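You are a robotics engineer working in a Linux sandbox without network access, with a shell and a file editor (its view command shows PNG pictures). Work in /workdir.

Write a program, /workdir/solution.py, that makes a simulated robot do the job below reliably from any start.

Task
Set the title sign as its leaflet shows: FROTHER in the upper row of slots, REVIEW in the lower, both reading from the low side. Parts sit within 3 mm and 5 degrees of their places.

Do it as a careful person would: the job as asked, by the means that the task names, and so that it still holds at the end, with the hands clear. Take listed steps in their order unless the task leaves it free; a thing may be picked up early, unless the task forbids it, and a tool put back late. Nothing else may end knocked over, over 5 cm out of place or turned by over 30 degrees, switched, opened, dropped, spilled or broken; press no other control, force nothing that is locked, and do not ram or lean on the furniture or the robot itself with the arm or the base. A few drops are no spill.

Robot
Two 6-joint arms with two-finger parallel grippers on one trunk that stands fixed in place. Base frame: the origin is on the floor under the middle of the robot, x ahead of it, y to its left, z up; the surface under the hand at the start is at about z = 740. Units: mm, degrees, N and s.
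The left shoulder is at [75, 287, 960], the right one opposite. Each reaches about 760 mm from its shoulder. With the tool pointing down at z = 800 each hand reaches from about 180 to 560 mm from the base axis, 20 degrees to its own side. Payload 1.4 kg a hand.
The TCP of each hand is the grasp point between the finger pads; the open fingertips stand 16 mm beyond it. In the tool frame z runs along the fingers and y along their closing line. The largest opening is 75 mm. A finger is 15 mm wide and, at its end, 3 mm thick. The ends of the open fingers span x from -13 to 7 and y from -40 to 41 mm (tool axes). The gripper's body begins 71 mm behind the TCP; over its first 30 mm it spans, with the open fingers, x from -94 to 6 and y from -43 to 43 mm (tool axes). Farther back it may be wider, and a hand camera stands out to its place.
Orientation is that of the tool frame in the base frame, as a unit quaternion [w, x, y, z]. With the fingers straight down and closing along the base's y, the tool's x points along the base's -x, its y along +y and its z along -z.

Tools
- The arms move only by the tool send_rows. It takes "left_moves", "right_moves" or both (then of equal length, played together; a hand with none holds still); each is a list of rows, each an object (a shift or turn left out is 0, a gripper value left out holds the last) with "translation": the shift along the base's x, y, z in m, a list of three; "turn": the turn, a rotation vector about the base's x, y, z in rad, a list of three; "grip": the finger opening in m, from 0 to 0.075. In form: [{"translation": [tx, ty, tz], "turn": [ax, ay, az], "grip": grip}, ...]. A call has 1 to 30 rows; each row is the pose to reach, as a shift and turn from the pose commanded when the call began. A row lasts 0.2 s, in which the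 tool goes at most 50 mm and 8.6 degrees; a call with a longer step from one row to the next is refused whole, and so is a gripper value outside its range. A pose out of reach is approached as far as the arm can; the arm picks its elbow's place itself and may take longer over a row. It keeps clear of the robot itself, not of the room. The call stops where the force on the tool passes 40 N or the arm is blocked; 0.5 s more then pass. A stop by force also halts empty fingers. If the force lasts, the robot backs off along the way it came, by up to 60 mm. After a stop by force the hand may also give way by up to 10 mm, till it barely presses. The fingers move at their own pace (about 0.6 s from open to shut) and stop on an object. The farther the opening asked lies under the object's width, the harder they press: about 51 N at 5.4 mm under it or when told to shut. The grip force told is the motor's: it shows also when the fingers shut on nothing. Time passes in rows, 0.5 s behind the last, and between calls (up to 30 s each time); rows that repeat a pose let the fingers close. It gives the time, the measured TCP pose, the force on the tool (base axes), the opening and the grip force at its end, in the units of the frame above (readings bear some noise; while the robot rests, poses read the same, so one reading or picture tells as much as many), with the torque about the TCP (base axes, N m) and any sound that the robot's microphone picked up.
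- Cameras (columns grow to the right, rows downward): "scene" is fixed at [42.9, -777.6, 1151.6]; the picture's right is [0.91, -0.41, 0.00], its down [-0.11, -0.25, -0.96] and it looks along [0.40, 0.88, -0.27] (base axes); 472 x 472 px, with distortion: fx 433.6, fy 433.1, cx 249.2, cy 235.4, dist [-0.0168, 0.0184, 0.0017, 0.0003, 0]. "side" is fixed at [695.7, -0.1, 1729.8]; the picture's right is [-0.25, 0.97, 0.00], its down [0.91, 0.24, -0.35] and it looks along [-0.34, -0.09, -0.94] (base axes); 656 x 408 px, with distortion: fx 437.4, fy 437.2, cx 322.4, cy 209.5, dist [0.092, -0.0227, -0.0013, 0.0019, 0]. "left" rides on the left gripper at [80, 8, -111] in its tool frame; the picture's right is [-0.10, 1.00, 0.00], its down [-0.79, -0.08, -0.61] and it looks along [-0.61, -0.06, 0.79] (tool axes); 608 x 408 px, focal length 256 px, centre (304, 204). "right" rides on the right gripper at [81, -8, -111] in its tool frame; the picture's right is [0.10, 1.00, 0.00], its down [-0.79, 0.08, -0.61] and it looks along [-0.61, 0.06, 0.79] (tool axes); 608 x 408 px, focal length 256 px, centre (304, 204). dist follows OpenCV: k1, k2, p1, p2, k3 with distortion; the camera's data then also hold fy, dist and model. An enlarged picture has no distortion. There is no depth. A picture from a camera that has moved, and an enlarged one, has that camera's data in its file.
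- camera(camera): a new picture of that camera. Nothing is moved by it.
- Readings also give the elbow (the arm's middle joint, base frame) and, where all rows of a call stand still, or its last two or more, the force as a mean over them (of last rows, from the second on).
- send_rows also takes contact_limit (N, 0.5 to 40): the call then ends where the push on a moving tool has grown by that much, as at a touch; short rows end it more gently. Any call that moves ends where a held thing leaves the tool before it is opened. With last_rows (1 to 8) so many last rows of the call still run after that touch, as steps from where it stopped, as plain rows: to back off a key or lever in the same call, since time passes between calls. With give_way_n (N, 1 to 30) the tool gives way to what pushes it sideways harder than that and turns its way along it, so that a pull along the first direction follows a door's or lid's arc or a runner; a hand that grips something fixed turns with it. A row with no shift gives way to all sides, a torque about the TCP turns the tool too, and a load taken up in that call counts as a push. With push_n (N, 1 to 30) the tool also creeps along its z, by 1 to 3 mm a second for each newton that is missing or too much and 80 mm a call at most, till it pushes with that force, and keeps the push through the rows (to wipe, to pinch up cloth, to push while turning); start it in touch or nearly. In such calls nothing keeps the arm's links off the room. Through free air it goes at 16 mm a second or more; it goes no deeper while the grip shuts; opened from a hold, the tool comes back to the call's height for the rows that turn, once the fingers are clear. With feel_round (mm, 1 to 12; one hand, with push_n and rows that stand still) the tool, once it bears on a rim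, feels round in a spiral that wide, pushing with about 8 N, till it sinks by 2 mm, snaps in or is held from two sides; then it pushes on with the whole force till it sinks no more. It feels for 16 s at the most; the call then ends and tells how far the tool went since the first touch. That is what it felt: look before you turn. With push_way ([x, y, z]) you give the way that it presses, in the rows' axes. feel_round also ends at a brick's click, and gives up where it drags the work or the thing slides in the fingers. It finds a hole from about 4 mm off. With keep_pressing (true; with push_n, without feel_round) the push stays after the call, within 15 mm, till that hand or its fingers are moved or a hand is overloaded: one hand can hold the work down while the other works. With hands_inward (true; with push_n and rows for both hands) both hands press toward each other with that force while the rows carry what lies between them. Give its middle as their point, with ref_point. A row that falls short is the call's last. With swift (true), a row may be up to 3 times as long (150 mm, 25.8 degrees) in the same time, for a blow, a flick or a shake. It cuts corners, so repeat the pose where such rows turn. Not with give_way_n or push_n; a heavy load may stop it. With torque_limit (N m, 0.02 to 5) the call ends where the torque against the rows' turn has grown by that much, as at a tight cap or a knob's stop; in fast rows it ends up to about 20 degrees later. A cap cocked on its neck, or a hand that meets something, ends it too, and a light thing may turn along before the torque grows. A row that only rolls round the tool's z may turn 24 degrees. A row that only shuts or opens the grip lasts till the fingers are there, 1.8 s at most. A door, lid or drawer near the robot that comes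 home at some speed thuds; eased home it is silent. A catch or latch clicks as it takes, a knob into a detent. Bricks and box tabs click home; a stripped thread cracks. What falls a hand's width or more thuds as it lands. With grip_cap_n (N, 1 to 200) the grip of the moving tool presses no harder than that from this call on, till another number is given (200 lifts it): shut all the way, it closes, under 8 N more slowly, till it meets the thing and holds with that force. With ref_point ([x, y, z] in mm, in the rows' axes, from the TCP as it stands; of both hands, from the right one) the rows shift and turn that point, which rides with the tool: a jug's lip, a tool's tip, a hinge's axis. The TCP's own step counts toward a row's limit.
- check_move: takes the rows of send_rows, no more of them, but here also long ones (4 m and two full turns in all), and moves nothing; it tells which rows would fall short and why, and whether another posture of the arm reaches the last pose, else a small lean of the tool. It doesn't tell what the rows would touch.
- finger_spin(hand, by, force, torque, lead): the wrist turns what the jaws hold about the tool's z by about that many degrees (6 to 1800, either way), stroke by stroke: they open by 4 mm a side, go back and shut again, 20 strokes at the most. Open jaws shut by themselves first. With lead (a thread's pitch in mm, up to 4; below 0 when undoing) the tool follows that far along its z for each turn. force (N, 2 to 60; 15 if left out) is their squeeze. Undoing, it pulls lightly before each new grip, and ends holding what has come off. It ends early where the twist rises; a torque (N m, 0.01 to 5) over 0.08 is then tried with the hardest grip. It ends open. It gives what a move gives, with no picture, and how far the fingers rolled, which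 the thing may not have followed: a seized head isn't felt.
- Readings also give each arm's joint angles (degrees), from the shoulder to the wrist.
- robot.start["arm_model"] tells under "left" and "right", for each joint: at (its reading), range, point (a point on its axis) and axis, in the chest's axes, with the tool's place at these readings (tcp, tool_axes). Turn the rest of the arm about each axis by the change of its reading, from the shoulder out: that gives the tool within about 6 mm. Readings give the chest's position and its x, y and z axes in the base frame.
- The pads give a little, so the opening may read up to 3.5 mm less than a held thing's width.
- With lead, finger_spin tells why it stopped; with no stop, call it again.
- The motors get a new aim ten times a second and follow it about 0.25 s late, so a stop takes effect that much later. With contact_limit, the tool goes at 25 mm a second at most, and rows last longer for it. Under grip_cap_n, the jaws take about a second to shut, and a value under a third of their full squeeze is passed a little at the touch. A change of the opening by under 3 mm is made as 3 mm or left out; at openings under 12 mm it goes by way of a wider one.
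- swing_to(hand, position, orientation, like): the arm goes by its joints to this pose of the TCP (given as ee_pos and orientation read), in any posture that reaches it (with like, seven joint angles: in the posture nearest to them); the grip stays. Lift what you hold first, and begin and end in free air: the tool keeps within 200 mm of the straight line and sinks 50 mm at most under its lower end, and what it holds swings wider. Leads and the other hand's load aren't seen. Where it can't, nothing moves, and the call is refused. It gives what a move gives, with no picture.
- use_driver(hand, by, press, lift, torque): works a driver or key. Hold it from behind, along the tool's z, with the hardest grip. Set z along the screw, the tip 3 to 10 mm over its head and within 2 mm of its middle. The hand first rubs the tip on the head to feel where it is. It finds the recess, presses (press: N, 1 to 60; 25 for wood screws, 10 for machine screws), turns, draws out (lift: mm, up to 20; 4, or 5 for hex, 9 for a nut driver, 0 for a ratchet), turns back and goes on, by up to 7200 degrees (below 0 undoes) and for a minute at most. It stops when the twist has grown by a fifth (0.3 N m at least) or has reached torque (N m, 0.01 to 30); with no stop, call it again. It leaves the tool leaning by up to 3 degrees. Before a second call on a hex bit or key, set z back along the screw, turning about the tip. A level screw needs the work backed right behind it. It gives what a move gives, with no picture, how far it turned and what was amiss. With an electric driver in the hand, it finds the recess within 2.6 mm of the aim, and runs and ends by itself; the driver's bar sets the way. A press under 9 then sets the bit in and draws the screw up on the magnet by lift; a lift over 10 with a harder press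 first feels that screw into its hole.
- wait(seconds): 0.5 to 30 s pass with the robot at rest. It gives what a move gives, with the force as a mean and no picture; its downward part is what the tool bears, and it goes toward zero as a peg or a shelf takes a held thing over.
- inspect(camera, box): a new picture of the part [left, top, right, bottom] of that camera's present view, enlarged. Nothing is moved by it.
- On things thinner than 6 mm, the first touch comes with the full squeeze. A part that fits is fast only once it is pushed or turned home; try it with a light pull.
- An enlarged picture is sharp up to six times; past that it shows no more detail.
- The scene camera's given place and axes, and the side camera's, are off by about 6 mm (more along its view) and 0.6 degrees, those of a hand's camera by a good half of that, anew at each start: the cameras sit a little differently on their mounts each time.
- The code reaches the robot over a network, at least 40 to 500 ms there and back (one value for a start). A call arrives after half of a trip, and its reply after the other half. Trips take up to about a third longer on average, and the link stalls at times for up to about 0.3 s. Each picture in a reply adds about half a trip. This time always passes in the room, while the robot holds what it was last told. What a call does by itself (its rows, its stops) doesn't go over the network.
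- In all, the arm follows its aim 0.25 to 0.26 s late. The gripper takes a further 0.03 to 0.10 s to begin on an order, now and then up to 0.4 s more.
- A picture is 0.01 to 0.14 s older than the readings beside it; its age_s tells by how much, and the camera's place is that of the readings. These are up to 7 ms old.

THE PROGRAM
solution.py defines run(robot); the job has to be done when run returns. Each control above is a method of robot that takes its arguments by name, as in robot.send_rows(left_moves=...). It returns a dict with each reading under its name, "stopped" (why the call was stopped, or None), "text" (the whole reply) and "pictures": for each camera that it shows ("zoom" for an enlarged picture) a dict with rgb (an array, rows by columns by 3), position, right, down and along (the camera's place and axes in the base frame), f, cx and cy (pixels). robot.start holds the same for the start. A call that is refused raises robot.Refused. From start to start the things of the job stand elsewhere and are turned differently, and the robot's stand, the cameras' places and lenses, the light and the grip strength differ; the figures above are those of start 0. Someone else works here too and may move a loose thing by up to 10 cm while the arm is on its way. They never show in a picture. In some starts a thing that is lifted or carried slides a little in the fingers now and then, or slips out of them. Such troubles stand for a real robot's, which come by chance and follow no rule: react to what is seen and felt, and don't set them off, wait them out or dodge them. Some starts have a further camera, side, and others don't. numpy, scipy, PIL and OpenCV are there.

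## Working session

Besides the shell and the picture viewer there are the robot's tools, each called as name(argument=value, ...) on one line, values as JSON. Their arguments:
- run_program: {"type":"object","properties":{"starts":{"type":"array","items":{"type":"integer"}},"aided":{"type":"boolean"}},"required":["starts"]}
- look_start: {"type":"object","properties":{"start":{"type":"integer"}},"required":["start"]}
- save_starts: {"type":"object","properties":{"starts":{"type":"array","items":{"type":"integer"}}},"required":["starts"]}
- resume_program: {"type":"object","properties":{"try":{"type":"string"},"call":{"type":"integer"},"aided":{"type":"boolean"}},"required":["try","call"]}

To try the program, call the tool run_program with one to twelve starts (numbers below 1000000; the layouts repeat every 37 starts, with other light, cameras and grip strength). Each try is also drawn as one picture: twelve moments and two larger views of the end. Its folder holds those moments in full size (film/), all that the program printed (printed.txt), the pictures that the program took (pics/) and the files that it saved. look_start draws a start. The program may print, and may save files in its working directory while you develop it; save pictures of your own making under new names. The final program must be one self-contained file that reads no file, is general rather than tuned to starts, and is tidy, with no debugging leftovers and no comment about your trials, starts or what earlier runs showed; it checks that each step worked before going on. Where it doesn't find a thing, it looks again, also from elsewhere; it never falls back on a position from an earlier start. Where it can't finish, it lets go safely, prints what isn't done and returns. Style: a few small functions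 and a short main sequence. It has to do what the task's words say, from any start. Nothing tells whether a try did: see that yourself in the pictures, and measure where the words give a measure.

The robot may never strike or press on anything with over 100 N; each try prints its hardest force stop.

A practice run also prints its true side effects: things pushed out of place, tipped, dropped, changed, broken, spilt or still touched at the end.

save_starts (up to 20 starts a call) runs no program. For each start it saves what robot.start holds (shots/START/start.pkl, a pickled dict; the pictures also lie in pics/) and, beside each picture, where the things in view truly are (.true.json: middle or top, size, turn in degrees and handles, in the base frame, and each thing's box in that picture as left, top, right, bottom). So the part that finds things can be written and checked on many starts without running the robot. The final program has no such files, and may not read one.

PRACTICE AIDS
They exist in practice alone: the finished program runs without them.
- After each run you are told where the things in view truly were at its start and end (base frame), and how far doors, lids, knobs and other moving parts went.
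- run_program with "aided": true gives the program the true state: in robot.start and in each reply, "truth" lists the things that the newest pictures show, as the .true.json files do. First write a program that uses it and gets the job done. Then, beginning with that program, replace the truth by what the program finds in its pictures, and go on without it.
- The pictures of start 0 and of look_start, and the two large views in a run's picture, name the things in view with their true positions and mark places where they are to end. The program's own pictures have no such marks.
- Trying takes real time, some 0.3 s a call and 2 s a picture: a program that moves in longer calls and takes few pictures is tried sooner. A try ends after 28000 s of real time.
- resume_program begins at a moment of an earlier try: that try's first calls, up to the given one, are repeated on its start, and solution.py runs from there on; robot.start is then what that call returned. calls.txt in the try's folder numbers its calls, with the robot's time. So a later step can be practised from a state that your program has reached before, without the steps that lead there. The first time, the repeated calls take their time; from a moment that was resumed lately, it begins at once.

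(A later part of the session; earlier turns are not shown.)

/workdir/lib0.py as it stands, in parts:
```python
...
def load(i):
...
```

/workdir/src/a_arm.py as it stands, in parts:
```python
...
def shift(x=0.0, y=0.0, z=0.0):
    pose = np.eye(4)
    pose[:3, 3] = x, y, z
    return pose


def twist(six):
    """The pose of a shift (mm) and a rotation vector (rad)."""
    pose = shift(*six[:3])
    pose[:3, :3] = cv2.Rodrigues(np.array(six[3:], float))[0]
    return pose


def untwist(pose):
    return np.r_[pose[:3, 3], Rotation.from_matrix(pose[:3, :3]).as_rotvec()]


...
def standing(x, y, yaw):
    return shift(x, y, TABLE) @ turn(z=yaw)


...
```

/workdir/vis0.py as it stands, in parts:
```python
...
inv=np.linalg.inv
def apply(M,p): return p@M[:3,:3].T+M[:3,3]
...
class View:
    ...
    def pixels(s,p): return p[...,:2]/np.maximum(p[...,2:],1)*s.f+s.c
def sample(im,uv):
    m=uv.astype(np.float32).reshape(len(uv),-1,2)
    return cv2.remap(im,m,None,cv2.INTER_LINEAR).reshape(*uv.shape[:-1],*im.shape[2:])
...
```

View /workdir/start0/pics/000_scene.png

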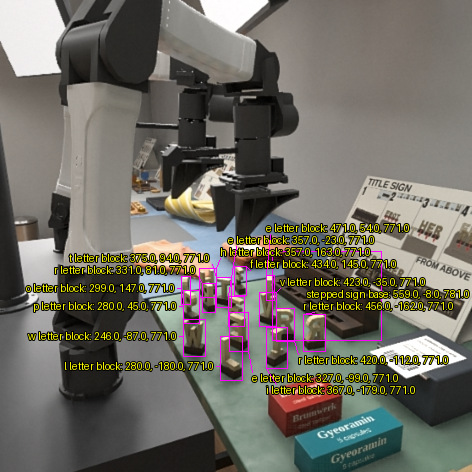

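```bash
cd /workdir && cat > lib7.py <<'E'
import pickle,cv2,numpy as np
def load7(s,run='007'):
    D=pickle.load(open(f'/workdir/runs/{run}_start{s}/z.pkl','rb'))
    for o in D['out']:
        for p in o['pics']: p['rgb']=cv2.imdecode(p['rgb'],1)
    return D
E
cat > t7.py <<'E'
from lib7 import *
import sys
D=load7(int(sys.argv[1]))
H=[o for o in D['out'] if o['tag']=='hand']
rows=[np.hstack([p['rgb'] for p in o['pics']])[:,:,::-1] for o in H]
im=np.vstack([np.hstack(rows[i:i+2]) for i in range(0,len(rows)-1,2)])
cv2.imwrite('v/a.jpg',cv2.resize(im,None,fx=.6,fy=.6,interpolation=cv2.INTER_AREA),[1,88])
for o in H: print(o['name'],o['k'],o['d'],np.round(o['pics'][0]['position']),np.round(o['pics'][0]['along'],2),o['pics'][0]['f'],o['pics'][0]['cx'],o['pics'][0]['cy'])
E
python3 t7.py 8
```

```text
left 0 (-20, -8, 0) [ 178.  -75. 1066.] [ 0.84 -0.38 -0.39] 511.1 608.0 408.0
left 1 (0, 0, 0) [ 183.  -22. 1004.] [ 0.81 -0.53 -0.27] 511.1 608.0 408.0
left 2 (0, -8, 0) [ 290.   66. 1064.] [ 0.48 -0.78 -0.39] 511.1 608.0 408.0
left 3 (0, 0, 0) [ 440.  113. 1010.] [ 0.03 -0.95 -0.3 ] 511.1 608.0 408.0
left 5 (0, 0, 50) [409.  17. 991.] [ 0.63 -0.72 -0.3 ] 511.1 608.0 408.0
left 6 (-20, -8, 50) [352. -38. 974.] [ 0.79 -0.53 -0.3 ] 511.1 608.0 408.0
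right 0 (0, 0, 0) [ 204. -194. 1105.] [ 0.86  0.07 -0.5 ] 511.1 608.0 408.0
right 1 (0, 0, 0) [ 184. -356. 1010.] [ 0.8   0.53 -0.28] 511.1 608.0 408.0
right 2 (0, 0, 0) [ 316. -402. 1103.] [ 0.45  0.73 -0.52] 511.1 608.0 408.0
right 3 (0, 0, -50) [ 444. -444.  976.] [ 0.02  0.95 -0.31] 511.1 608.0 408.0
right 4 (-30, 0, 0) [ 493. -367. 1028.] [ 0.45  0.75 -0.49] 511.1 608.0 408.0
right 5 (0, 0, 50) [ 413. -388.  986.] [ 0.62  0.72 -0.31] 511.1 608.0 408.0
right 6 (0, 0, 0) [ 380. -232.  984.] [ 0.88  0.22 -0.41] 511.1 608.0 408.0
```

View /workdir/v/a.jpg

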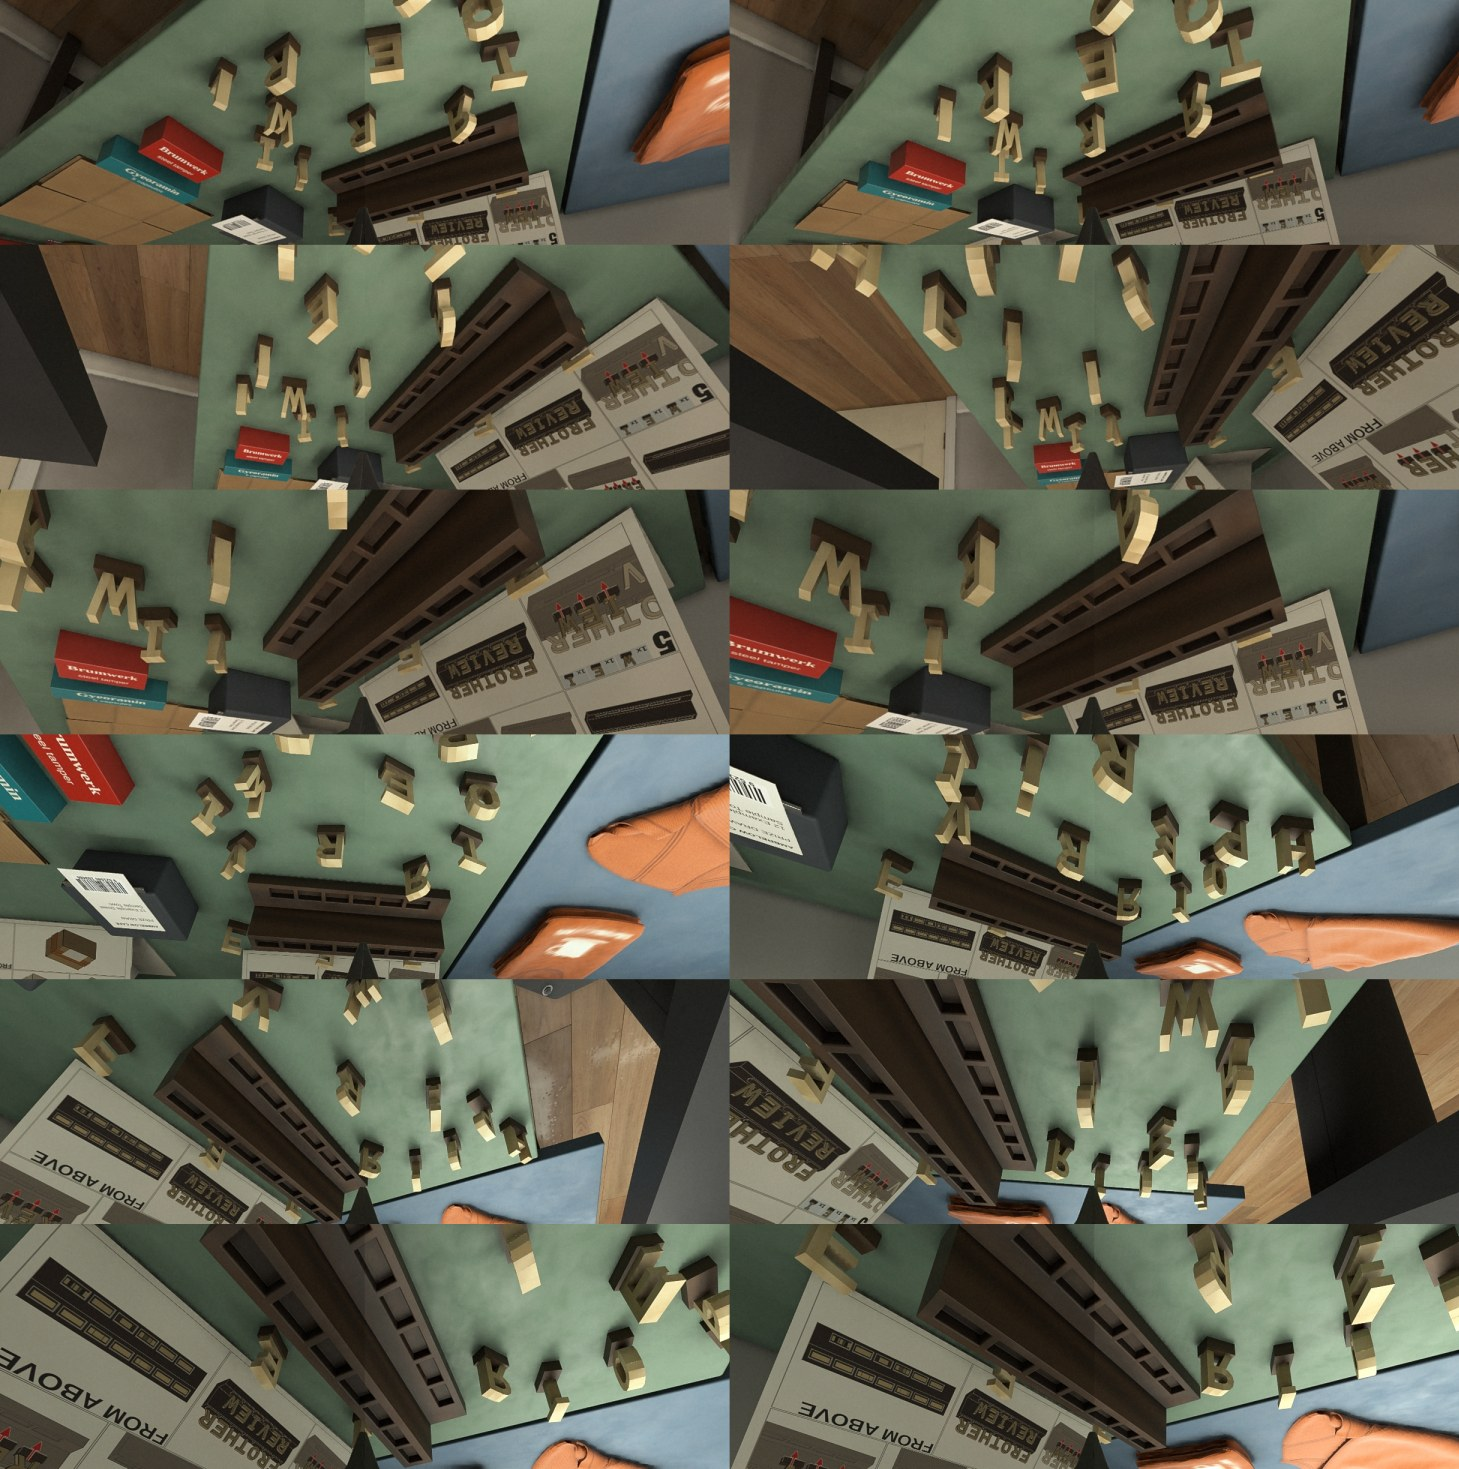

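```bash
cd /workdir && cat > t8.py <<'E'
from lib7 import *
rows=[]
for s,n in ((0,'left'),(8,'right'),(14,'right')):
    D=load7(s)
    H=[o for o in D['out'] if o['tag']=='fingers' and o['name']==n]
    rows.append(np.hstack([(255*(o['pics'][0]['rgb'][:,:,::-1]/255.)**.55).astype(np.uint8) for o in H]))
    print([o['w'] for o in H])
cv2.imwrite('v/a.jpg',cv2.resize(np.vstack(rows),None,fx=.85,fy=.85,interpolation=cv2.INTER_AREA),[1,88])
E
python3 t8.py
```

```text
[74.9, 39.9, 11.8]
[75.0, 40.0, 12.0]
[74.5, 39.4, 11.6]
```

View /workdir/v/a.jpg

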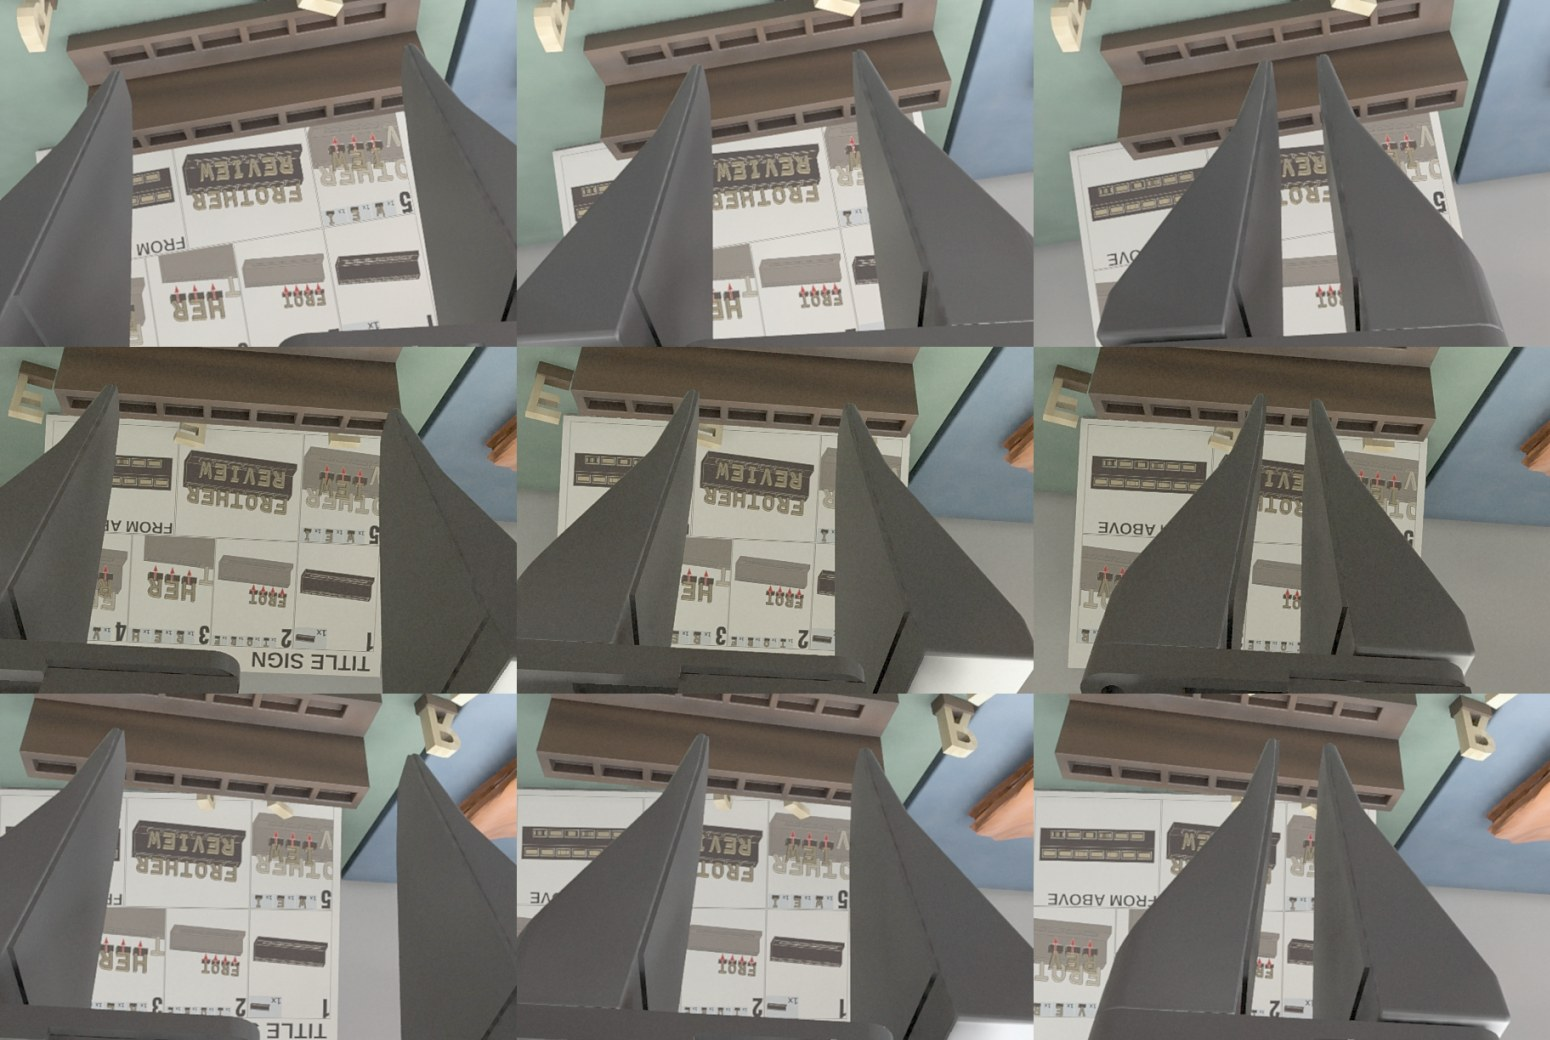

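```bash
cd /workdir && cat > t8.py <<'E'
from lib7 import *
from vis0 import *
np.set_printoptions(precision=2,suppress=True,linewidth=200)
tiles=[]
for s in (0,2,8,9,14,15,16,21):
  D=load7(s)
  for n,sg in (('left',-1),('right',1)):
    o=[o for o in D['out'] if o['tag']=='fingers' and o['name']==n][0]
    v=View(o['pics'][0]);M=inv(o['pose'])@v.read
    if s==0: print(M)
    X,Z=np.meshgrid(np.arange(-60,30,.25),np.arange(30,-70,-.25))
    P=np.stack([X,np.full_like(X,sg*o['w']/2),Z],-1)
    im=sample(v.rgb,v.pixels(apply(inv(M),P)))
    im=(255*(im[:,:,::-1]/255.)**.55).astype(np.uint8).copy()
    for x in range(-60,30,10):
        for z in range(-60,30,10): cv2.circle(im,(int((x+60)*4),int((30-z)*4)),2,(0,0,255) if x and z else (0,255,0),-1)
    tiles.append(im)
cv2.imwrite('v/a.jpg',np.vstack([np.hstack(tiles[i:i+4]) for i in (0,4,8)]),[1,88])
E
python3 t8.py
```

```text
[[  -0.1    -0.79   -0.61   80.24]
 [   1.     -0.08   -0.06    8.03]
 [   0.     -0.61    0.79 -111.06]
 [   0.      0.      0.      1.  ]]
[[   0.1    -0.79   -0.61   80.43]
 [   1.      0.08    0.06   -8.33]
 [   0.     -0.61    0.79 -111.17]
 [   0.      0.      0.      1.  ]]
```

View /workdir/v/a.jpg

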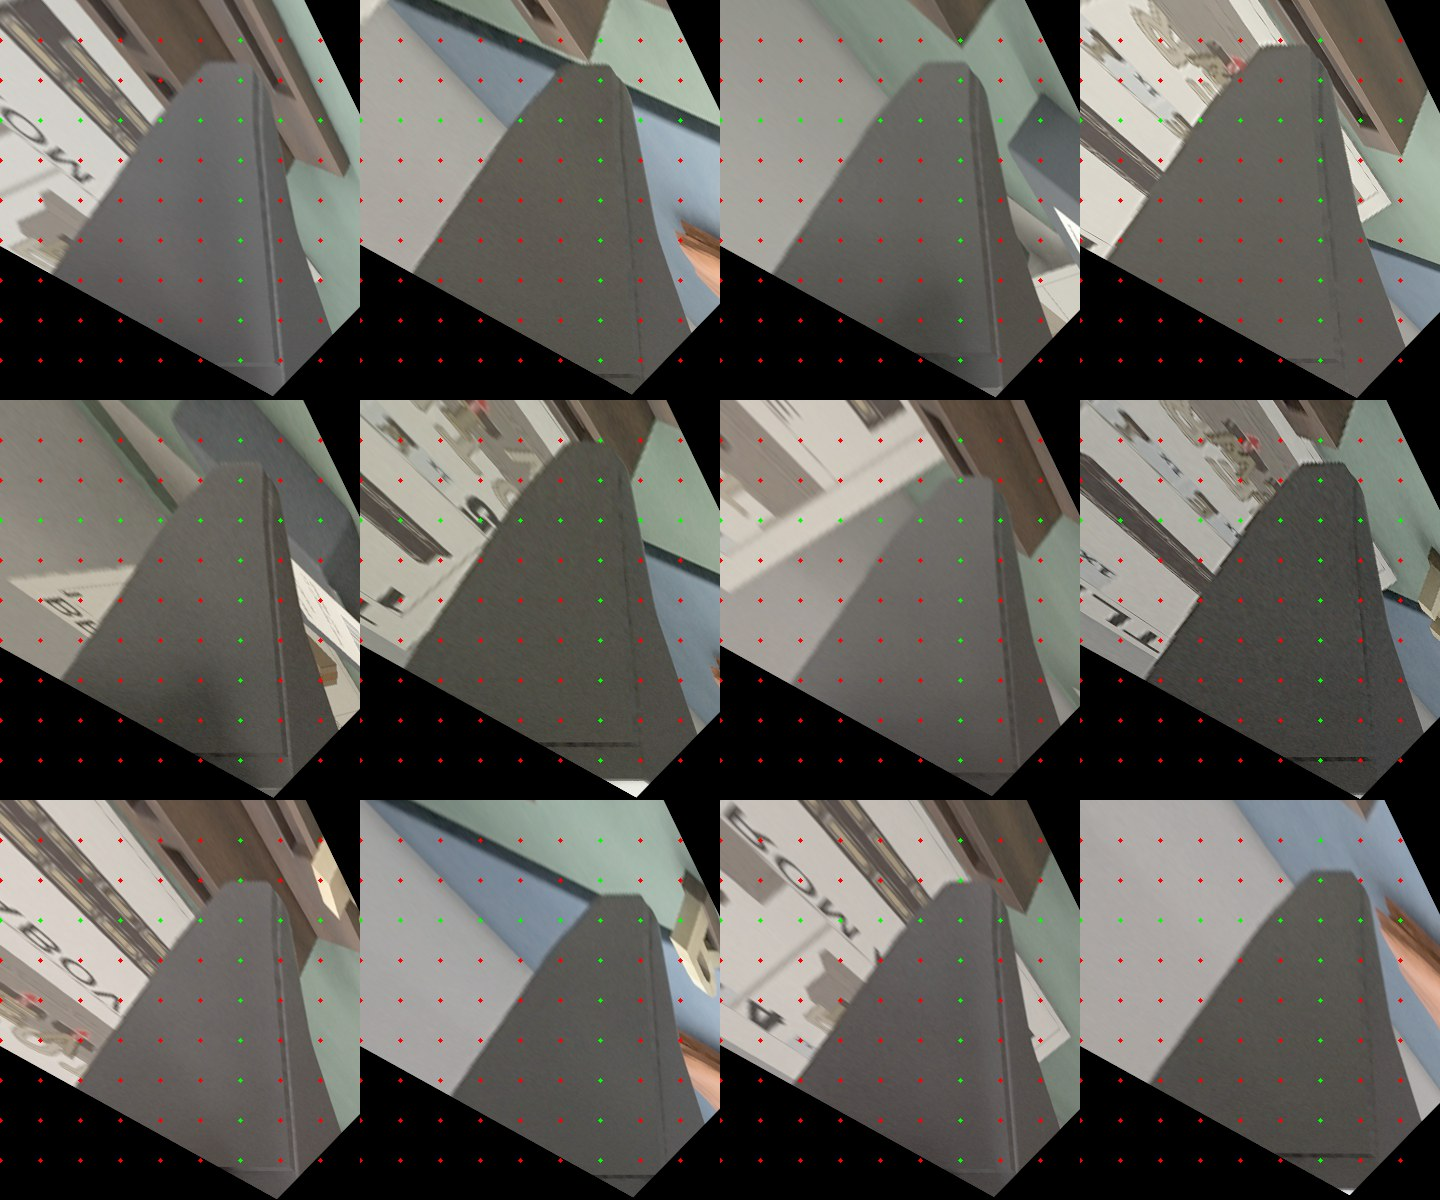

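```bash
cd /workdir && cat > src/b_shapes.py <<'E'


# ---------------------------------------------------------------- shapes

def box(x0, x1, y0, y1, z0, z1):
    return np.array(list(itertools.product((x0, x1), (y0, y1), (z0, z1))), float)


class Shape:
    """A union of convex pieces, with points `spacing` apart along its sharp edges."""

    def __init__(self, pieces, spacing):
        self.pieces, self.corners = pieces, np.vstack(pieces)
        self.middle = (self.corners.min(0) + self.corners.max(0)) / 2
        self.radius = norm(self.corners - self.middle, axis=1).max()
        hulls = [ConvexHull(piece) for piece in pieces]
        faces = [np.unique(hull.equations.round(5) + 0.0, axis=0) for hull in hulls]
        self.planes = np.array([np.resize(f, (max(map(len, faces)), 4)) for f in faces], np.float32)
        samples = []
        for hull in hulls:
            for (i, k), j in np.ndenumerate(hull.neighbors):
                one, other = hull.equations[[i, j], :3]
                if j > i and one @ other < 0.95:
                    a, b = hull.points[np.delete(hull.simplices[i], k)]
                    count = max(1, round(norm(b - a) / spacing))
                    samples += [(a + (b - a) * (n + 0.5) / count, (b - a) / norm(b - a), one, other)
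                                for n in range(count)]
        points, ways, one, other = np.array(samples).transpose(1, 0, 2)
        cos = (one * other).sum(1, keepdims=True)
        outer = np.all([self.gap(points + 0.05 * a - 0.2 * (b - cos * a) / np.sqrt(1 - cos * cos)) > 0
                        for a, b in ((one, other), (other, one))], axis=0)
        self.points, self.ways, self.faces = points[outer], ways[outer], np.array([one[outer], other[outer]])
        self.creases = (cos[outer, 0] < 0.8) & (self.faces[..., 2].min(0) < 0.5)

    def heights(self, points):
        heights = self.planes[..., :3].reshape(-1, 3) @ points.astype(np.float32).T
        return heights.reshape(*self.planes.shape[:2], -1) + self.planes[..., 3:]

    def gap(self, points):
        """How far each point lies outside (a lower bound; negative inside)."""
        return self.heights(points).max(1).min(0)

    def hides(self, points, eye):
        ways = (eye - points) / norm(eye - points, axis=1, keepdims=True)
        hidden = norm(np.cross(self.middle - points, ways), axis=1) < self.radius
        if hidden.any():
            near, far = self.heights((points + 0.4 * ways)[hidden]), self.heights(eye[None])
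            part = near / (near - far + 1e-9)
            enter = np.where(near > 0, np.where(far > 0, 2, part), 0).max(1)
            hidden[hidden] = (enter < np.where((near <= 0) & (far > 0), part, 1).min(1)).any(0)
        return hidden


def letter_shapes():
    def stroke(*corners):
        return np.array([[x, y, FOOT_HEIGHT + z] for x, z in corners for y in (-6, 6)], float)

    def bar(x0, x1, z0, z1):
        return stroke((x0, z0), (x1, z0), (x1, z1), (x0, z1))

    def slant(top, bottom, width, height=46):
        return stroke((top, height), (top + width, height), (bottom + width, 0), (bottom, 0))

    def bow(x, z, radius, first):
        angles = np.radians(np.arange(first, first + 181, 30))
        return [stroke(*[(x + r * np.cos(a), z + r * np.sin(a)) for a in pair for r in (radius, radius - 8)])
                for pair in zip(angles, angles[1:])]

    def mirrored(*strokes):
        return [s * [side, 1, 1] for s in strokes for side in (1, -1)]

    stem, sole = bar(-16, -8, 0, 46), bar(-8, 16, 0, 8)
    f = [stem, bar(-8, 16, 38, 46), bar(-8, 11, 19, 27)]
    p = [stem, bar(-8, 2.5, 38, 46), bar(-8, 2.5, 19, 27), *bow(2.5, 32.5, 13.5, -90)]
    glyphs = dict(F=f, E=f + [sole], P=p, R=p + [slant(-3, 7, 9, 21)], L=[stem, sole],
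                  T=[bar(-16, 16, 38, 46), bar(-4, 4, 0, 38)], H=mirrored(stem) + [bar(-8, 8, 19, 27)],
                  I=[bar(-10, 10, 0, 8), bar(-4, 4, 8, 38), bar(-10, 10, 38, 46)],
                  O=bow(0, 30, 16, 0) + bow(0, 16, 16, 180) + mirrored(bar(8, 16, 16, 30)),
                  V=mirrored(slant(-16, -4.4, 8.8)), W=mirrored(slant(-17.5, -11, 6.6), slant(-3.3, -11, 6.6, 34)))
    return {name: Shape([FOOT] + strokes, 2.5) for name, strokes in glyphs.items()}


def base_shape():
    def wall(x0, x1, y0, y1, top, bevels):
        crown = np.array([x0, x1, y0, y1]) + 0.9 * np.array(bevels)
        return np.vstack([box(x0, x1, y0, y1, top - SLOT_DEPTH, top - 0.9), box(*crown, top, top)])

    pieces = []
    for (word, y, top), (y0, y1) in zip(ROWS, ((5, 45), (-45, 5))):
        xs = [-156, *[slot_x(word, i) + half for i in range(len(word)) for half in (-18.2, 18.2)], 156]
        pieces += [box(-156, 156, y0, y1, 0, top - SLOT_DEPTH), wall(-156, 156, y0, y - 9.7, top, (0, 0, 0, -1)),
                   wall(-156, 156, y + 9.7, y1, top, (0, 0, 1, 0))]
        pieces += [wall(a, b, y0, y1, top, (a > -156, -1 * (b < 156), 0, 0)) for a, b in zip(xs[::2], xs[1::2])]
    return Shape(pieces, 5)


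def slot_x(word, index):
    return 43 * (index - (len(word) - 1) / 2)


def finger_shape(side, sections=None):
    """A finger with its pad at y = 0, from sections (z, least x, most x, thickness)."""
    sections = sections or [(16, -6, 5, 2.5), (1, -17.5, 6, 4.5), (-20, -32, 8, 8), (-71, -70, 12, 27)]
    rings = [box(x0, x1, 0, side * thick, z, z) for z, x0, x1, thick in sections]
    return Shape([np.vstack(pair) for pair in zip(rings, rings[1:])], 2)


ROWS = [("FROTHER", 25, 82), ("REVIEW", -27, 22)]  # word, y of its slots, height of its step
SLOT_DEPTH, FOOT_HEIGHT, LETTER_HEIGHT = 12, 16, 62
FOOT = box(-17.5, 17.5, -9, 9, 0, FOOT_HEIGHT)
SHAPES = dict(letter_shapes(), base=base_shape(), left=finger_shape(1), right=finger_shape(-1),
              palm=Shape([box(-94, 12, -48, 48, -160, -71)], 10))


class Thing:
    def __init__(self, name, pose):
        self.name, self.shape, self.pose = name, SHAPES[name], pose


def gripper(tool, opening):
    return [Thing("left", tool @ shift(y=opening / 2)), Thing("right", tool @ shift(y=-opening / 2)),
            Thing("palm", tool)]
E
cat > src/c_sight.py <<'E'


# ---------------------------------------------------------------- fitting shapes to pictures

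class View:
    """A picture, where it was taken from, and the gripper's parts that stand in it."""

    def __init__(self, picture, pose, hand=()):
        self.rgb, self.pose, self.focal = picture["rgb"], pose, picture["f"]
        self.centre = np.array([picture["cx"], picture["cy"]]) - 0.5
        self.hand = [(part.name, inv(pose) @ part.pose) for part in hand]
        smooth = cv2.GaussianBlur(self.rgb.astype(np.float32), (0, 0), 0.8)
        light = 8 * (cv2.blur(smooth.mean(2), (21, 21))[..., None] + 20)
        self.slopes = [cv2.Sobel(smooth, -1, 1, 0) / light, cv2.Sobel(smooth, -1, 0, 1) / light]
        self.grain = np.median(norm(self.slopes[0][::4, ::4], axis=2))

    def pixels(self, points):
        local = apply(inv(self.pose), points)
        return local[..., :2] / np.maximum(local[..., 2:], 1) * self.focal + self.centre

    def shows(self, points, others):
        pixels = self.pixels(points)
        shown = ((pixels > 2) & (pixels < np.array(self.rgb.shape[1::-1]) - 3)).all(1)
        for thing in [*others, *[Thing(name, self.pose @ pose) for name, pose in self.hand]]:
            if shown.any():
                into = inv(thing.pose)
                shown[shown] = ~thing.shape.hides(apply(into, points[shown]), (into @ self.pose)[:3, 3])
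        return shown


def camera_pose(picture):
    u, _, v = np.linalg.svd(np.column_stack([picture["right"], picture["down"], picture["along"]]))
    pose = shift(*picture["position"])
    pose[:3, :3] = u @ v
    return pose


def sample(image, pixels):
    grid = pixels.astype(np.float32).reshape(len(pixels), -1, 2)
    values = cv2.remap(image, grid, None, cv2.INTER_LINEAR, borderMode=cv2.BORDER_REPLICATE)
    return values.reshape(*pixels.shape[:-1], *image.shape[2:])


def outline(view, thing, others=()):
    """Points on the thing's visible edges, their pixels, and the edges' normals in the picture."""
    shape = thing.shape
    one, other = (((inv(thing.pose) @ view.pose)[:3, 3] - shape.points) * shape.faces).sum(2) > 0
    chosen = (one != other) | one & shape.creases
    points, ahead = (apply(thing.pose, p[chosen]) for p in (shape.points, shape.points + shape.ways))
    shown = view.shows(points, [thing] + [t for t in others if t is not thing])
    pixels = view.pixels(points[shown])
    ways = view.pixels(ahead[shown]) - pixels
    return points[shown], pixels, ways[:, ::-1] * [1, -1] / norm(ways, axis=1, keepdims=True)


def edges_across(view, pixels, normals, reach):
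    """Offsets (px) and strengths (0 to 1) of the picture's edges along each normal."""
    steps, ways = np.arange(-reach - 1, reach + 2), normals[:, ::-1] * [1, -1]
    grid = (pixels[:, None] + steps[:, None] * normals[:, None])[:, :, None] + [[-1.5], [0], [1.5]] * ways[:, None, None]
    slope_x, slope_y = (sample(slope, grid).mean(2) for slope in view.slopes)
    across, along = (norm(slope_x * d[:, None, :1] + slope_y * d[:, None, 1:], axis=2) for d in (normals, ways))
    before, here, after = across[:, :-2], across[:, 1:-1], across[:, 2:]
    contrast = np.maximum(here - 1.5 * along[:, 1:-1] - view.grain, 0) * ((here > before) & (here >= after))
    nudge = np.clip((before - after) / (2 * (before - 2 * here + after) - 1e-9), -0.5, 0.5)
    return steps[1:-1] + nudge, contrast / (contrast + 0.02)


def edge_terms(view, thing, others, pivot, reach):
    """For each outline point: nearby edges, and its motion (px) per twist of the thing about the pivot."""
    points, pixels, normals = outline(view, thing, others)
    if not len(points):
        return np.zeros((0, 2 * reach + 1)), np.zeros((0, 2 * reach + 1)), np.zeros((0, 6))
    local = apply(inv(view.pose), points)
    pull = np.c_[normals, -(normals * local[:, :2]).sum(1) / local[:, 2]] * view.focal / local[:, 2:]
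    pull = pull @ (inv(pivot) @ view.pose)[:3, :3].T
    return *edges_across(view, pixels, normals, reach), np.c_[pull, np.cross(apply(inv(pivot), points), pull)]


class Fit:
    """Moves things rigidly together till their outlines lie on the pictures' edges; they stay unchanged.

    `spread` tells how far (mm, degrees) they may be off in the first one's frame. `move` is the
    motion found, `pose` the first one's new pose, and `support` the mean strength of the edges met.
    """

    def __init__(self, views, things, spread, reaches=(8, 5, 3), others=()):
        prior = np.diag(np.r_[spread[:3], np.radians(spread[3:])] ** -2.0)
        self.move, self.pose = np.eye(4), things[0].pose
        others = [thing for thing in others if thing not in things]
        for reach in reaches:
            moved = [Thing(thing.name, self.move @ thing.pose) for thing in things]
            terms = [edge_terms(view, thing, moved + others, self.pose, reach) for view in views for thing in moved]
            offsets, strengths, motion = map(np.concatenate, zip(*terms))
            so_far, step = untwist(inv(things[0].pose) @ self.pose), np.zeros(6)
            for width in np.geomspace(reach / 2, max(reach / 5, 0.7), 6):
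                weights = strengths * np.exp(-0.5 * ((offsets - (motion @ step)[:, None]) / width) ** 2)
                weights /= (weights.sum(1, keepdims=True) + 0.15) * (2 * width) ** 2
                self.certainty = motion.T * weights.sum(1) @ motion
                step = np.linalg.solve(self.certainty + prior, motion.T @ (weights * offsets).sum(1) - prior @ so_far)
            self.pose = self.pose @ twist(step)
            self.move = self.pose @ inv(things[0].pose)
        met = (strengths * np.exp(-0.5 * (offsets - (motion @ step)[:, None]) ** 2)).max(1)
        self.count, self.support = len(met), met.sum() / (len(met) + 10)
E
cat > core.py <<'E'
import glob,os,sys
_skip=os.environ.get('UPTO','z')
for _f in sorted(glob.glob('/workdir/src/?_*.py')):
    if os.path.basename(_f)[0]<=_skip: exec(compile(open(_f).read(),_f,'exec'))
np.set_printoptions(precision=2,suppress=True,linewidth=200)
def bright(rgb): return (255*(rgb[:,:,::-1]/255.)**0.6).astype(np.uint8).copy()
def draw(v,things,others=(),im=None,col=(0,0,255),r=10):
    if im is None: im=bright(v.rgb)
    for t in things:
        for x,y in outline(v,t,list(others)+list(things))[1]: cv2.circle(im,(int(x*16),int(y*16)),r,col,-1,cv2.LINE_AA,4)
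    return im
def deg6(P): d=untwist(P);return np.r_[d[:3],np.degrees(d[3:])]
def truth_things(truth):
    out=[]
    for t in truth:
        if 'centre' not in t: continue
        if 'sign base' in t['name']: out.insert(0,Thing('base',standing(*t['centre'][:2],t['yaw'])))
        elif 'letter block' in t['name']: out.append(Thing(t['name'][0].upper(),standing(*t['centre'][:2],t['yaw'])))
    return out
def sheet(ims,n,path='/workdir/v/a.jpg',scale=1):
    ims=list(ims)+[ims[0]*0]*(-len(ims)%n)
    im=np.vstack([np.hstack(ims[i:i+n]) for i in range(0,len(ims),n)])
    cv2.imwrite(path,cv2.resize(im,None,fx=scale,fy=scale,interpolation=cv2.INTER_AREA),[1,88])
E
cat > t8.py <<'E'
from core import *
from lib7 import *
import time
sets=[]
for s in (0,2,8,9,14,15,16,21):
  D=load7(s)
  for n in('left','right'):
    O=[o for o in D['out'] if o['tag']=='fingers' and o['name']==n]
    sets.append([(View(o['pics'][0],inv(o['pose'])@camera_pose(o['pics'][0])),o['w']) for o in O])
pickle.dump([[(v.rgb,v.pose,v.focal,v.centre,w) for v,w in S] for S in sets],open('fing.pkl','wb'))
ims=[]
for S in sets:
    R=[]
    for v,w in S:
        G=[Thing('palm',np.eye(4))]+gripper(np.eye(4),w)[:2]
        f=Fit([v],G,[3,3,3,.4,.4,.4],(30,15,8,4));R.append(np.r_[deg6(f.move),f.support])
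        if w>70 or w<20: ims.append(draw(v,[Thing(t.name,f.move@t.pose) for t in G]))
    print(*R)
sheet(ims[:9],3,scale=.85)
E
export OMP_NUM_THREADS=1; time python3 t8.py
```

```text
[-0.64  1.16 -4.43  0.24 -0.29 -0.28  0.5 ] [-2.05  0.68  1.11  0.61  0.85 -0.31  0.29] [-2.02  0.96  0.68  0.63  0.02  0.6   0.38]
[ 1.79 -2.22 -7.84  0.15 -0.84  0.59  0.48] [ 1.79 -2.21 -8.3  -0.16 -0.06  0.01  0.44] [-0.1  -2.15 -3.05 -0.27  0.11 -0.07  0.37]
[-3.86 -0.19 -0.41  0.2  -0.28 -0.03  0.54] [-4.54 -0.43  4.   -0.55 -0.81  0.51  0.38] [-5.37 -0.29  4.59  0.61  0.09  0.77  0.47]
[-2.4  -3.08 -5.36 -0.35 -0.14  0.07  0.53] [-2.07 -3.04 -5.35 -0.3   0.13 -0.09  0.45] [-3.81 -2.69 -0.47 -0.34  0.23  0.25  0.45]
[-1.04 -0.43  0.01  0.28 -0.01  0.14  0.45] [-0.02 -0.48 -1.12  0.2   0.25 -0.13  0.43] [ 0.9  -0.35 -1.04  0.57 -0.05  0.29  0.38]
[-1.47 -0.89  1.19 -0.25 -0.06 -0.03  0.45] [ 0.33 -1.26 -2.02  0.11 -0.12 -0.01  0.38] [ 0.52 -1.23 -0.4  -0.31 -0.23 -0.45  0.37]
[ 3.2   0.51 -5.98  0.36 -0.27 -0.35  0.57] [ 2.84  0.28 -2.2  -0.71 -0.68  0.5   0.33] [ 1.82  0.28 -0.99  0.55  0.3   0.44  0.39]
[ 1.13 -0.39 -1.91 -0.47 -0.13 -0.31  0.47] [ 2.13 -0.46 -3.25 -0.38  0.12 -0.1   0.43] [-0.03 -0.25  2.99 -0.51  0.28 -0.19  0.43]
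[-0.04 -1.13 -2.95  0.32 -0.13 -0.06  0.5 ] [-0.51 -1.28  1.21 -0.59 -0.34  0.5   0.38] [-1.55 -1.49  2.21  0.58  0.34  0.61  0.39]
[ 2.4   1.46 -4.7  -0.6  -0.29 -0.19  0.51] [ 0.98  1.59  0.41  0.04  0.05 -0.52  0.25] [ 0.78  1.68  1.15 -0.66  0.2  -0.39  0.39]
[ 1.38 -0.44 -4.33  0.32  0.1  -0.25  0.52] [ 0.56 -0.59  0.47 -0.26 -0.05  0.83  0.34] [ 0.01 -0.72  0.86  0.66  0.45  0.72  0.42]
[ 0.74  1.01  0.28 -0.7   0.02 -0.07  0.45] [ 2.8   0.75 -2.76 -0.39  0.3  -0.03  0.36] [ 2.63  0.83 -0.41 -0.85 -0.02 -0.4   0.37]
[ 3.06  2.13 -1.78  0.27 -0.11 -0.14  0.52] [ 4.08  1.79 -2.33  0.3   0.37 -0.2   0.38] [ 5.49  2.03 -2.83  0.29  0.3   0.79  0.35]
[ 4.88 -0.13 -5.87 -0.24 -0.3  -0.33  0.53] [ 3.23 -0.3  -0.33  0.44  0.72  0.28  0.31] [ 3.55  0.18 -0.93 -0.39  0.26 -0.73  0.41]
[-0.6  -2.21  4.89 -0.01  0.21  0.34  0.53] [ 1.79 -1.83  0.56  0.36  0.43  0.12  0.37] [ 4.76 -1.15 -2.94  0.28 -0.16 -0.    0.33]
[ 3.8   1.71 -4.5  -0.44 -0.65  0.36  0.46] [ 2.09  1.55  0.5  -0.12  0.49  0.24  0.3 ] [ 2.35  1.68  0.17 -0.86  0.28 -0.87  0.37]
real	0m3.921s
user	0m3.316s
sys	0m0.566s
```

View /workdir/v/a.jpg

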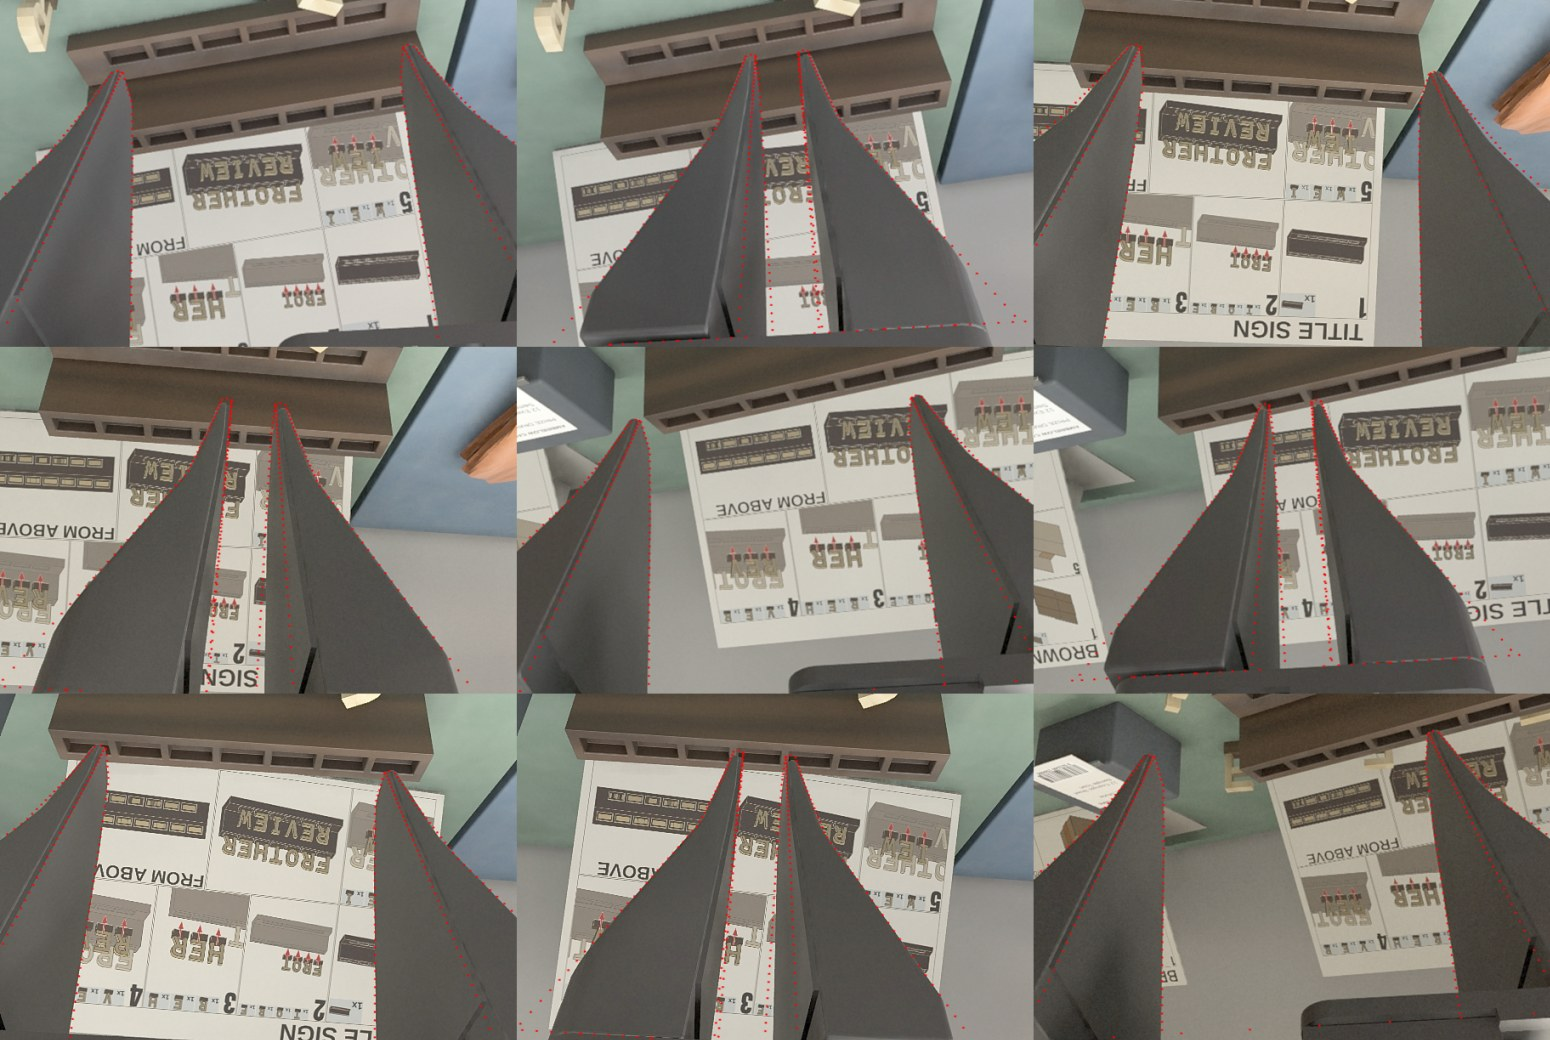

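```bash
cd /workdir && cat > t9.py <<'E'
from core import *
import pickle
S=pickle.load(open('fing.pkl','rb'))
sets=[[(View(dict(rgb=r,f=f,cx=c[0]+.5,cy=c[1]+.5),p),w) for r,p,f,c,w in s] for s in S]
Z=np.array([16,11,1,-10,-20,-35,-55.])
# far edge x,y ; outer edge x,y ; near inner x,y
P0=np.array([[-6,0,5,2.5,5,0],[-10,0,5,3.5,5,0],[-17.5,0.3,6,4.5,6,0],[-25,.6,7,6,7,0],[-32,1,8,8,8,0],[-42,1.5,9,13,9,0],[-56,2,11,21,11,0]])
zs=np.arange(15,-54,-1.5)
def curves(P,side,w):
    C=[np.c_[np.interp(-zs,-Z,P[:,2*k]),side*(w/2+np.interp(-zs,-Z,P[:,2*k+1])),zs] for k in range(3)]
    t=np.linspace(.15,.85,4)[:,None]
    C.append(np.c_[(1-t)*P[0,4:6]+t*P[0,2:4],np.full(4,16.)]*[1,side,1]+[0,side*w/2,0])
    return C
def mount(m): return twist(np.r_[m[:3],np.radians(m[3:])])
M=np.zeros((16,6));P=P0.copy()
for i,s in enumerate(sets):
    v,w=s[0];M[i]=deg6(Fit([v],[Thing('palm',np.eye(4))]+gripper(np.eye(4),w)[:2],[3,3,3,.3,.3,.3],(30,15,8,4)).move)
for reach in(10,7,5,4,3,3):
    obs=[]
    for i,s in enumerate(sets):
        for v,w in s:
            for side in(1,-1):
                for k,c in enumerate(curves(P,side,w)):
                    px=v.pixels(apply(mount(M[i]),c));t=np.gradient(px,axis=0);n=t[:,::-1]*[1,-1]/norm(t,axis=1,keepdims=True)
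                    off,st=edges_across(v,px,n,reach);j=(st*np.exp(-.5*(off/reach)**2)).argmax(1);r=np.arange(len(j))
                    ok=(px>5).all(1)&(px<[600,380]).all(1)
                    obs.append((i,v,w,side,k,px+off[r,j][:,None]*n,n,st[r,j]*ok*(st[r,j]>.3)*(.4 if k==2 else 1)))
    def res(x):
        P=x[:42].reshape(7,6);M=x[42:].reshape(16,6);Ms=[mount(m) for m in M];cache={}
        out=[]
        for i,v,w,side,k,px,n,st in obs:
            if (side,w) not in cache: cache[side,w]=curves(P,side,w)
            out.append(((v.pixels(apply(Ms[i],cache[side,w][k]))-px)*n).sum(1)*st)
        return np.concatenate(out+[(M/[2,2,2,.2,.2,.2]).ravel()*2,M.mean(0)*[50,50,50,200,200,200],(P-P0).ravel()/3])
    r=least_squares(res,np.r_[P.ravel(),M.ravel()],loss='cauchy',f_scale=reach/3,max_nfev=4);P=r.x[:42].reshape(7,6);M=r.x[42:].reshape(16,6)
    print(reach,np.median(abs(r.fun[r.fun!=0])))
print(np.c_[Z,P]);print(M);print(M.std(0))
pickle.dump(M,open('mounts.pkl','wb'))
E
export OMP_NUM_THREADS=1; time python3 t9.py
```

```text
10 0.838918374486469
7 0.5137531527022323
5 0.512065833694805
4 0.47964758690938336
3 0.4330276989649606
3 0.4330276989649606
[[ 16.    -5.66   0.16   6.03   2.6    5.29   0.26]
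 [ 11.    -9.56   0.11   5.72   3.87   5.74   0.22]
 [  1.   -17.95   0.08   6.08   5.41   6.51   0.16]
 [-10.   -27.6    0.73   5.99   7.15   7.42   0.47]
 [-20.   -36.79   1.4    6.91  10.46   8.32   0.79]
 [-35.   -45.11   1.51   6.53  17.97   9.44   1.29]
 [-55.   -56.01   1.93   8.58  23.8   11.14   1.57]]
[[-1.46  1.1  -3.54  0.18  0.01 -0.13]
 [ 0.76 -2.13 -8.01  0.19  0.18  0.4 ]
 [-4.88 -0.27  0.29  0.21  0.    0.09]
 [-3.53 -2.78 -4.53  0.    0.15  0.33]
 [-2.11 -0.7   1.2   0.18 -0.    0.08]
 [-2.23 -0.87  1.93  0.    0.26 -0.1 ]
 [ 2.49  0.3  -5.66  0.12  0.13 -0.47]
 [ 0.37 -0.28 -1.18 -0.25  0.16 -0.24]
 [-0.58 -1.31 -2.22  0.13  0.8  -0.15]
 [ 1.74  1.65 -3.98 -0.27  0.15 -0.16]
 [ 0.44 -0.58 -3.6   0.24  0.17 -0.22]
 [ 0.03  1.3   1.22 -0.53  0.29  0.07]
 [ 2.54  1.66 -0.67 -0.07  0.24 -0.64]
 [ 4.27  0.07 -5.39  0.07  0.18 -0.22]
 [-1.35 -2.08  5.77  0.21  0.43  0.8 ]
 [ 2.88  1.68 -4.12 -0.45  0.16 -0.07]]
[2.41 1.38 3.4  0.24 0.19 0.33]
real	0m24.199s
user	0m23.383s
sys	0m0.808s
```

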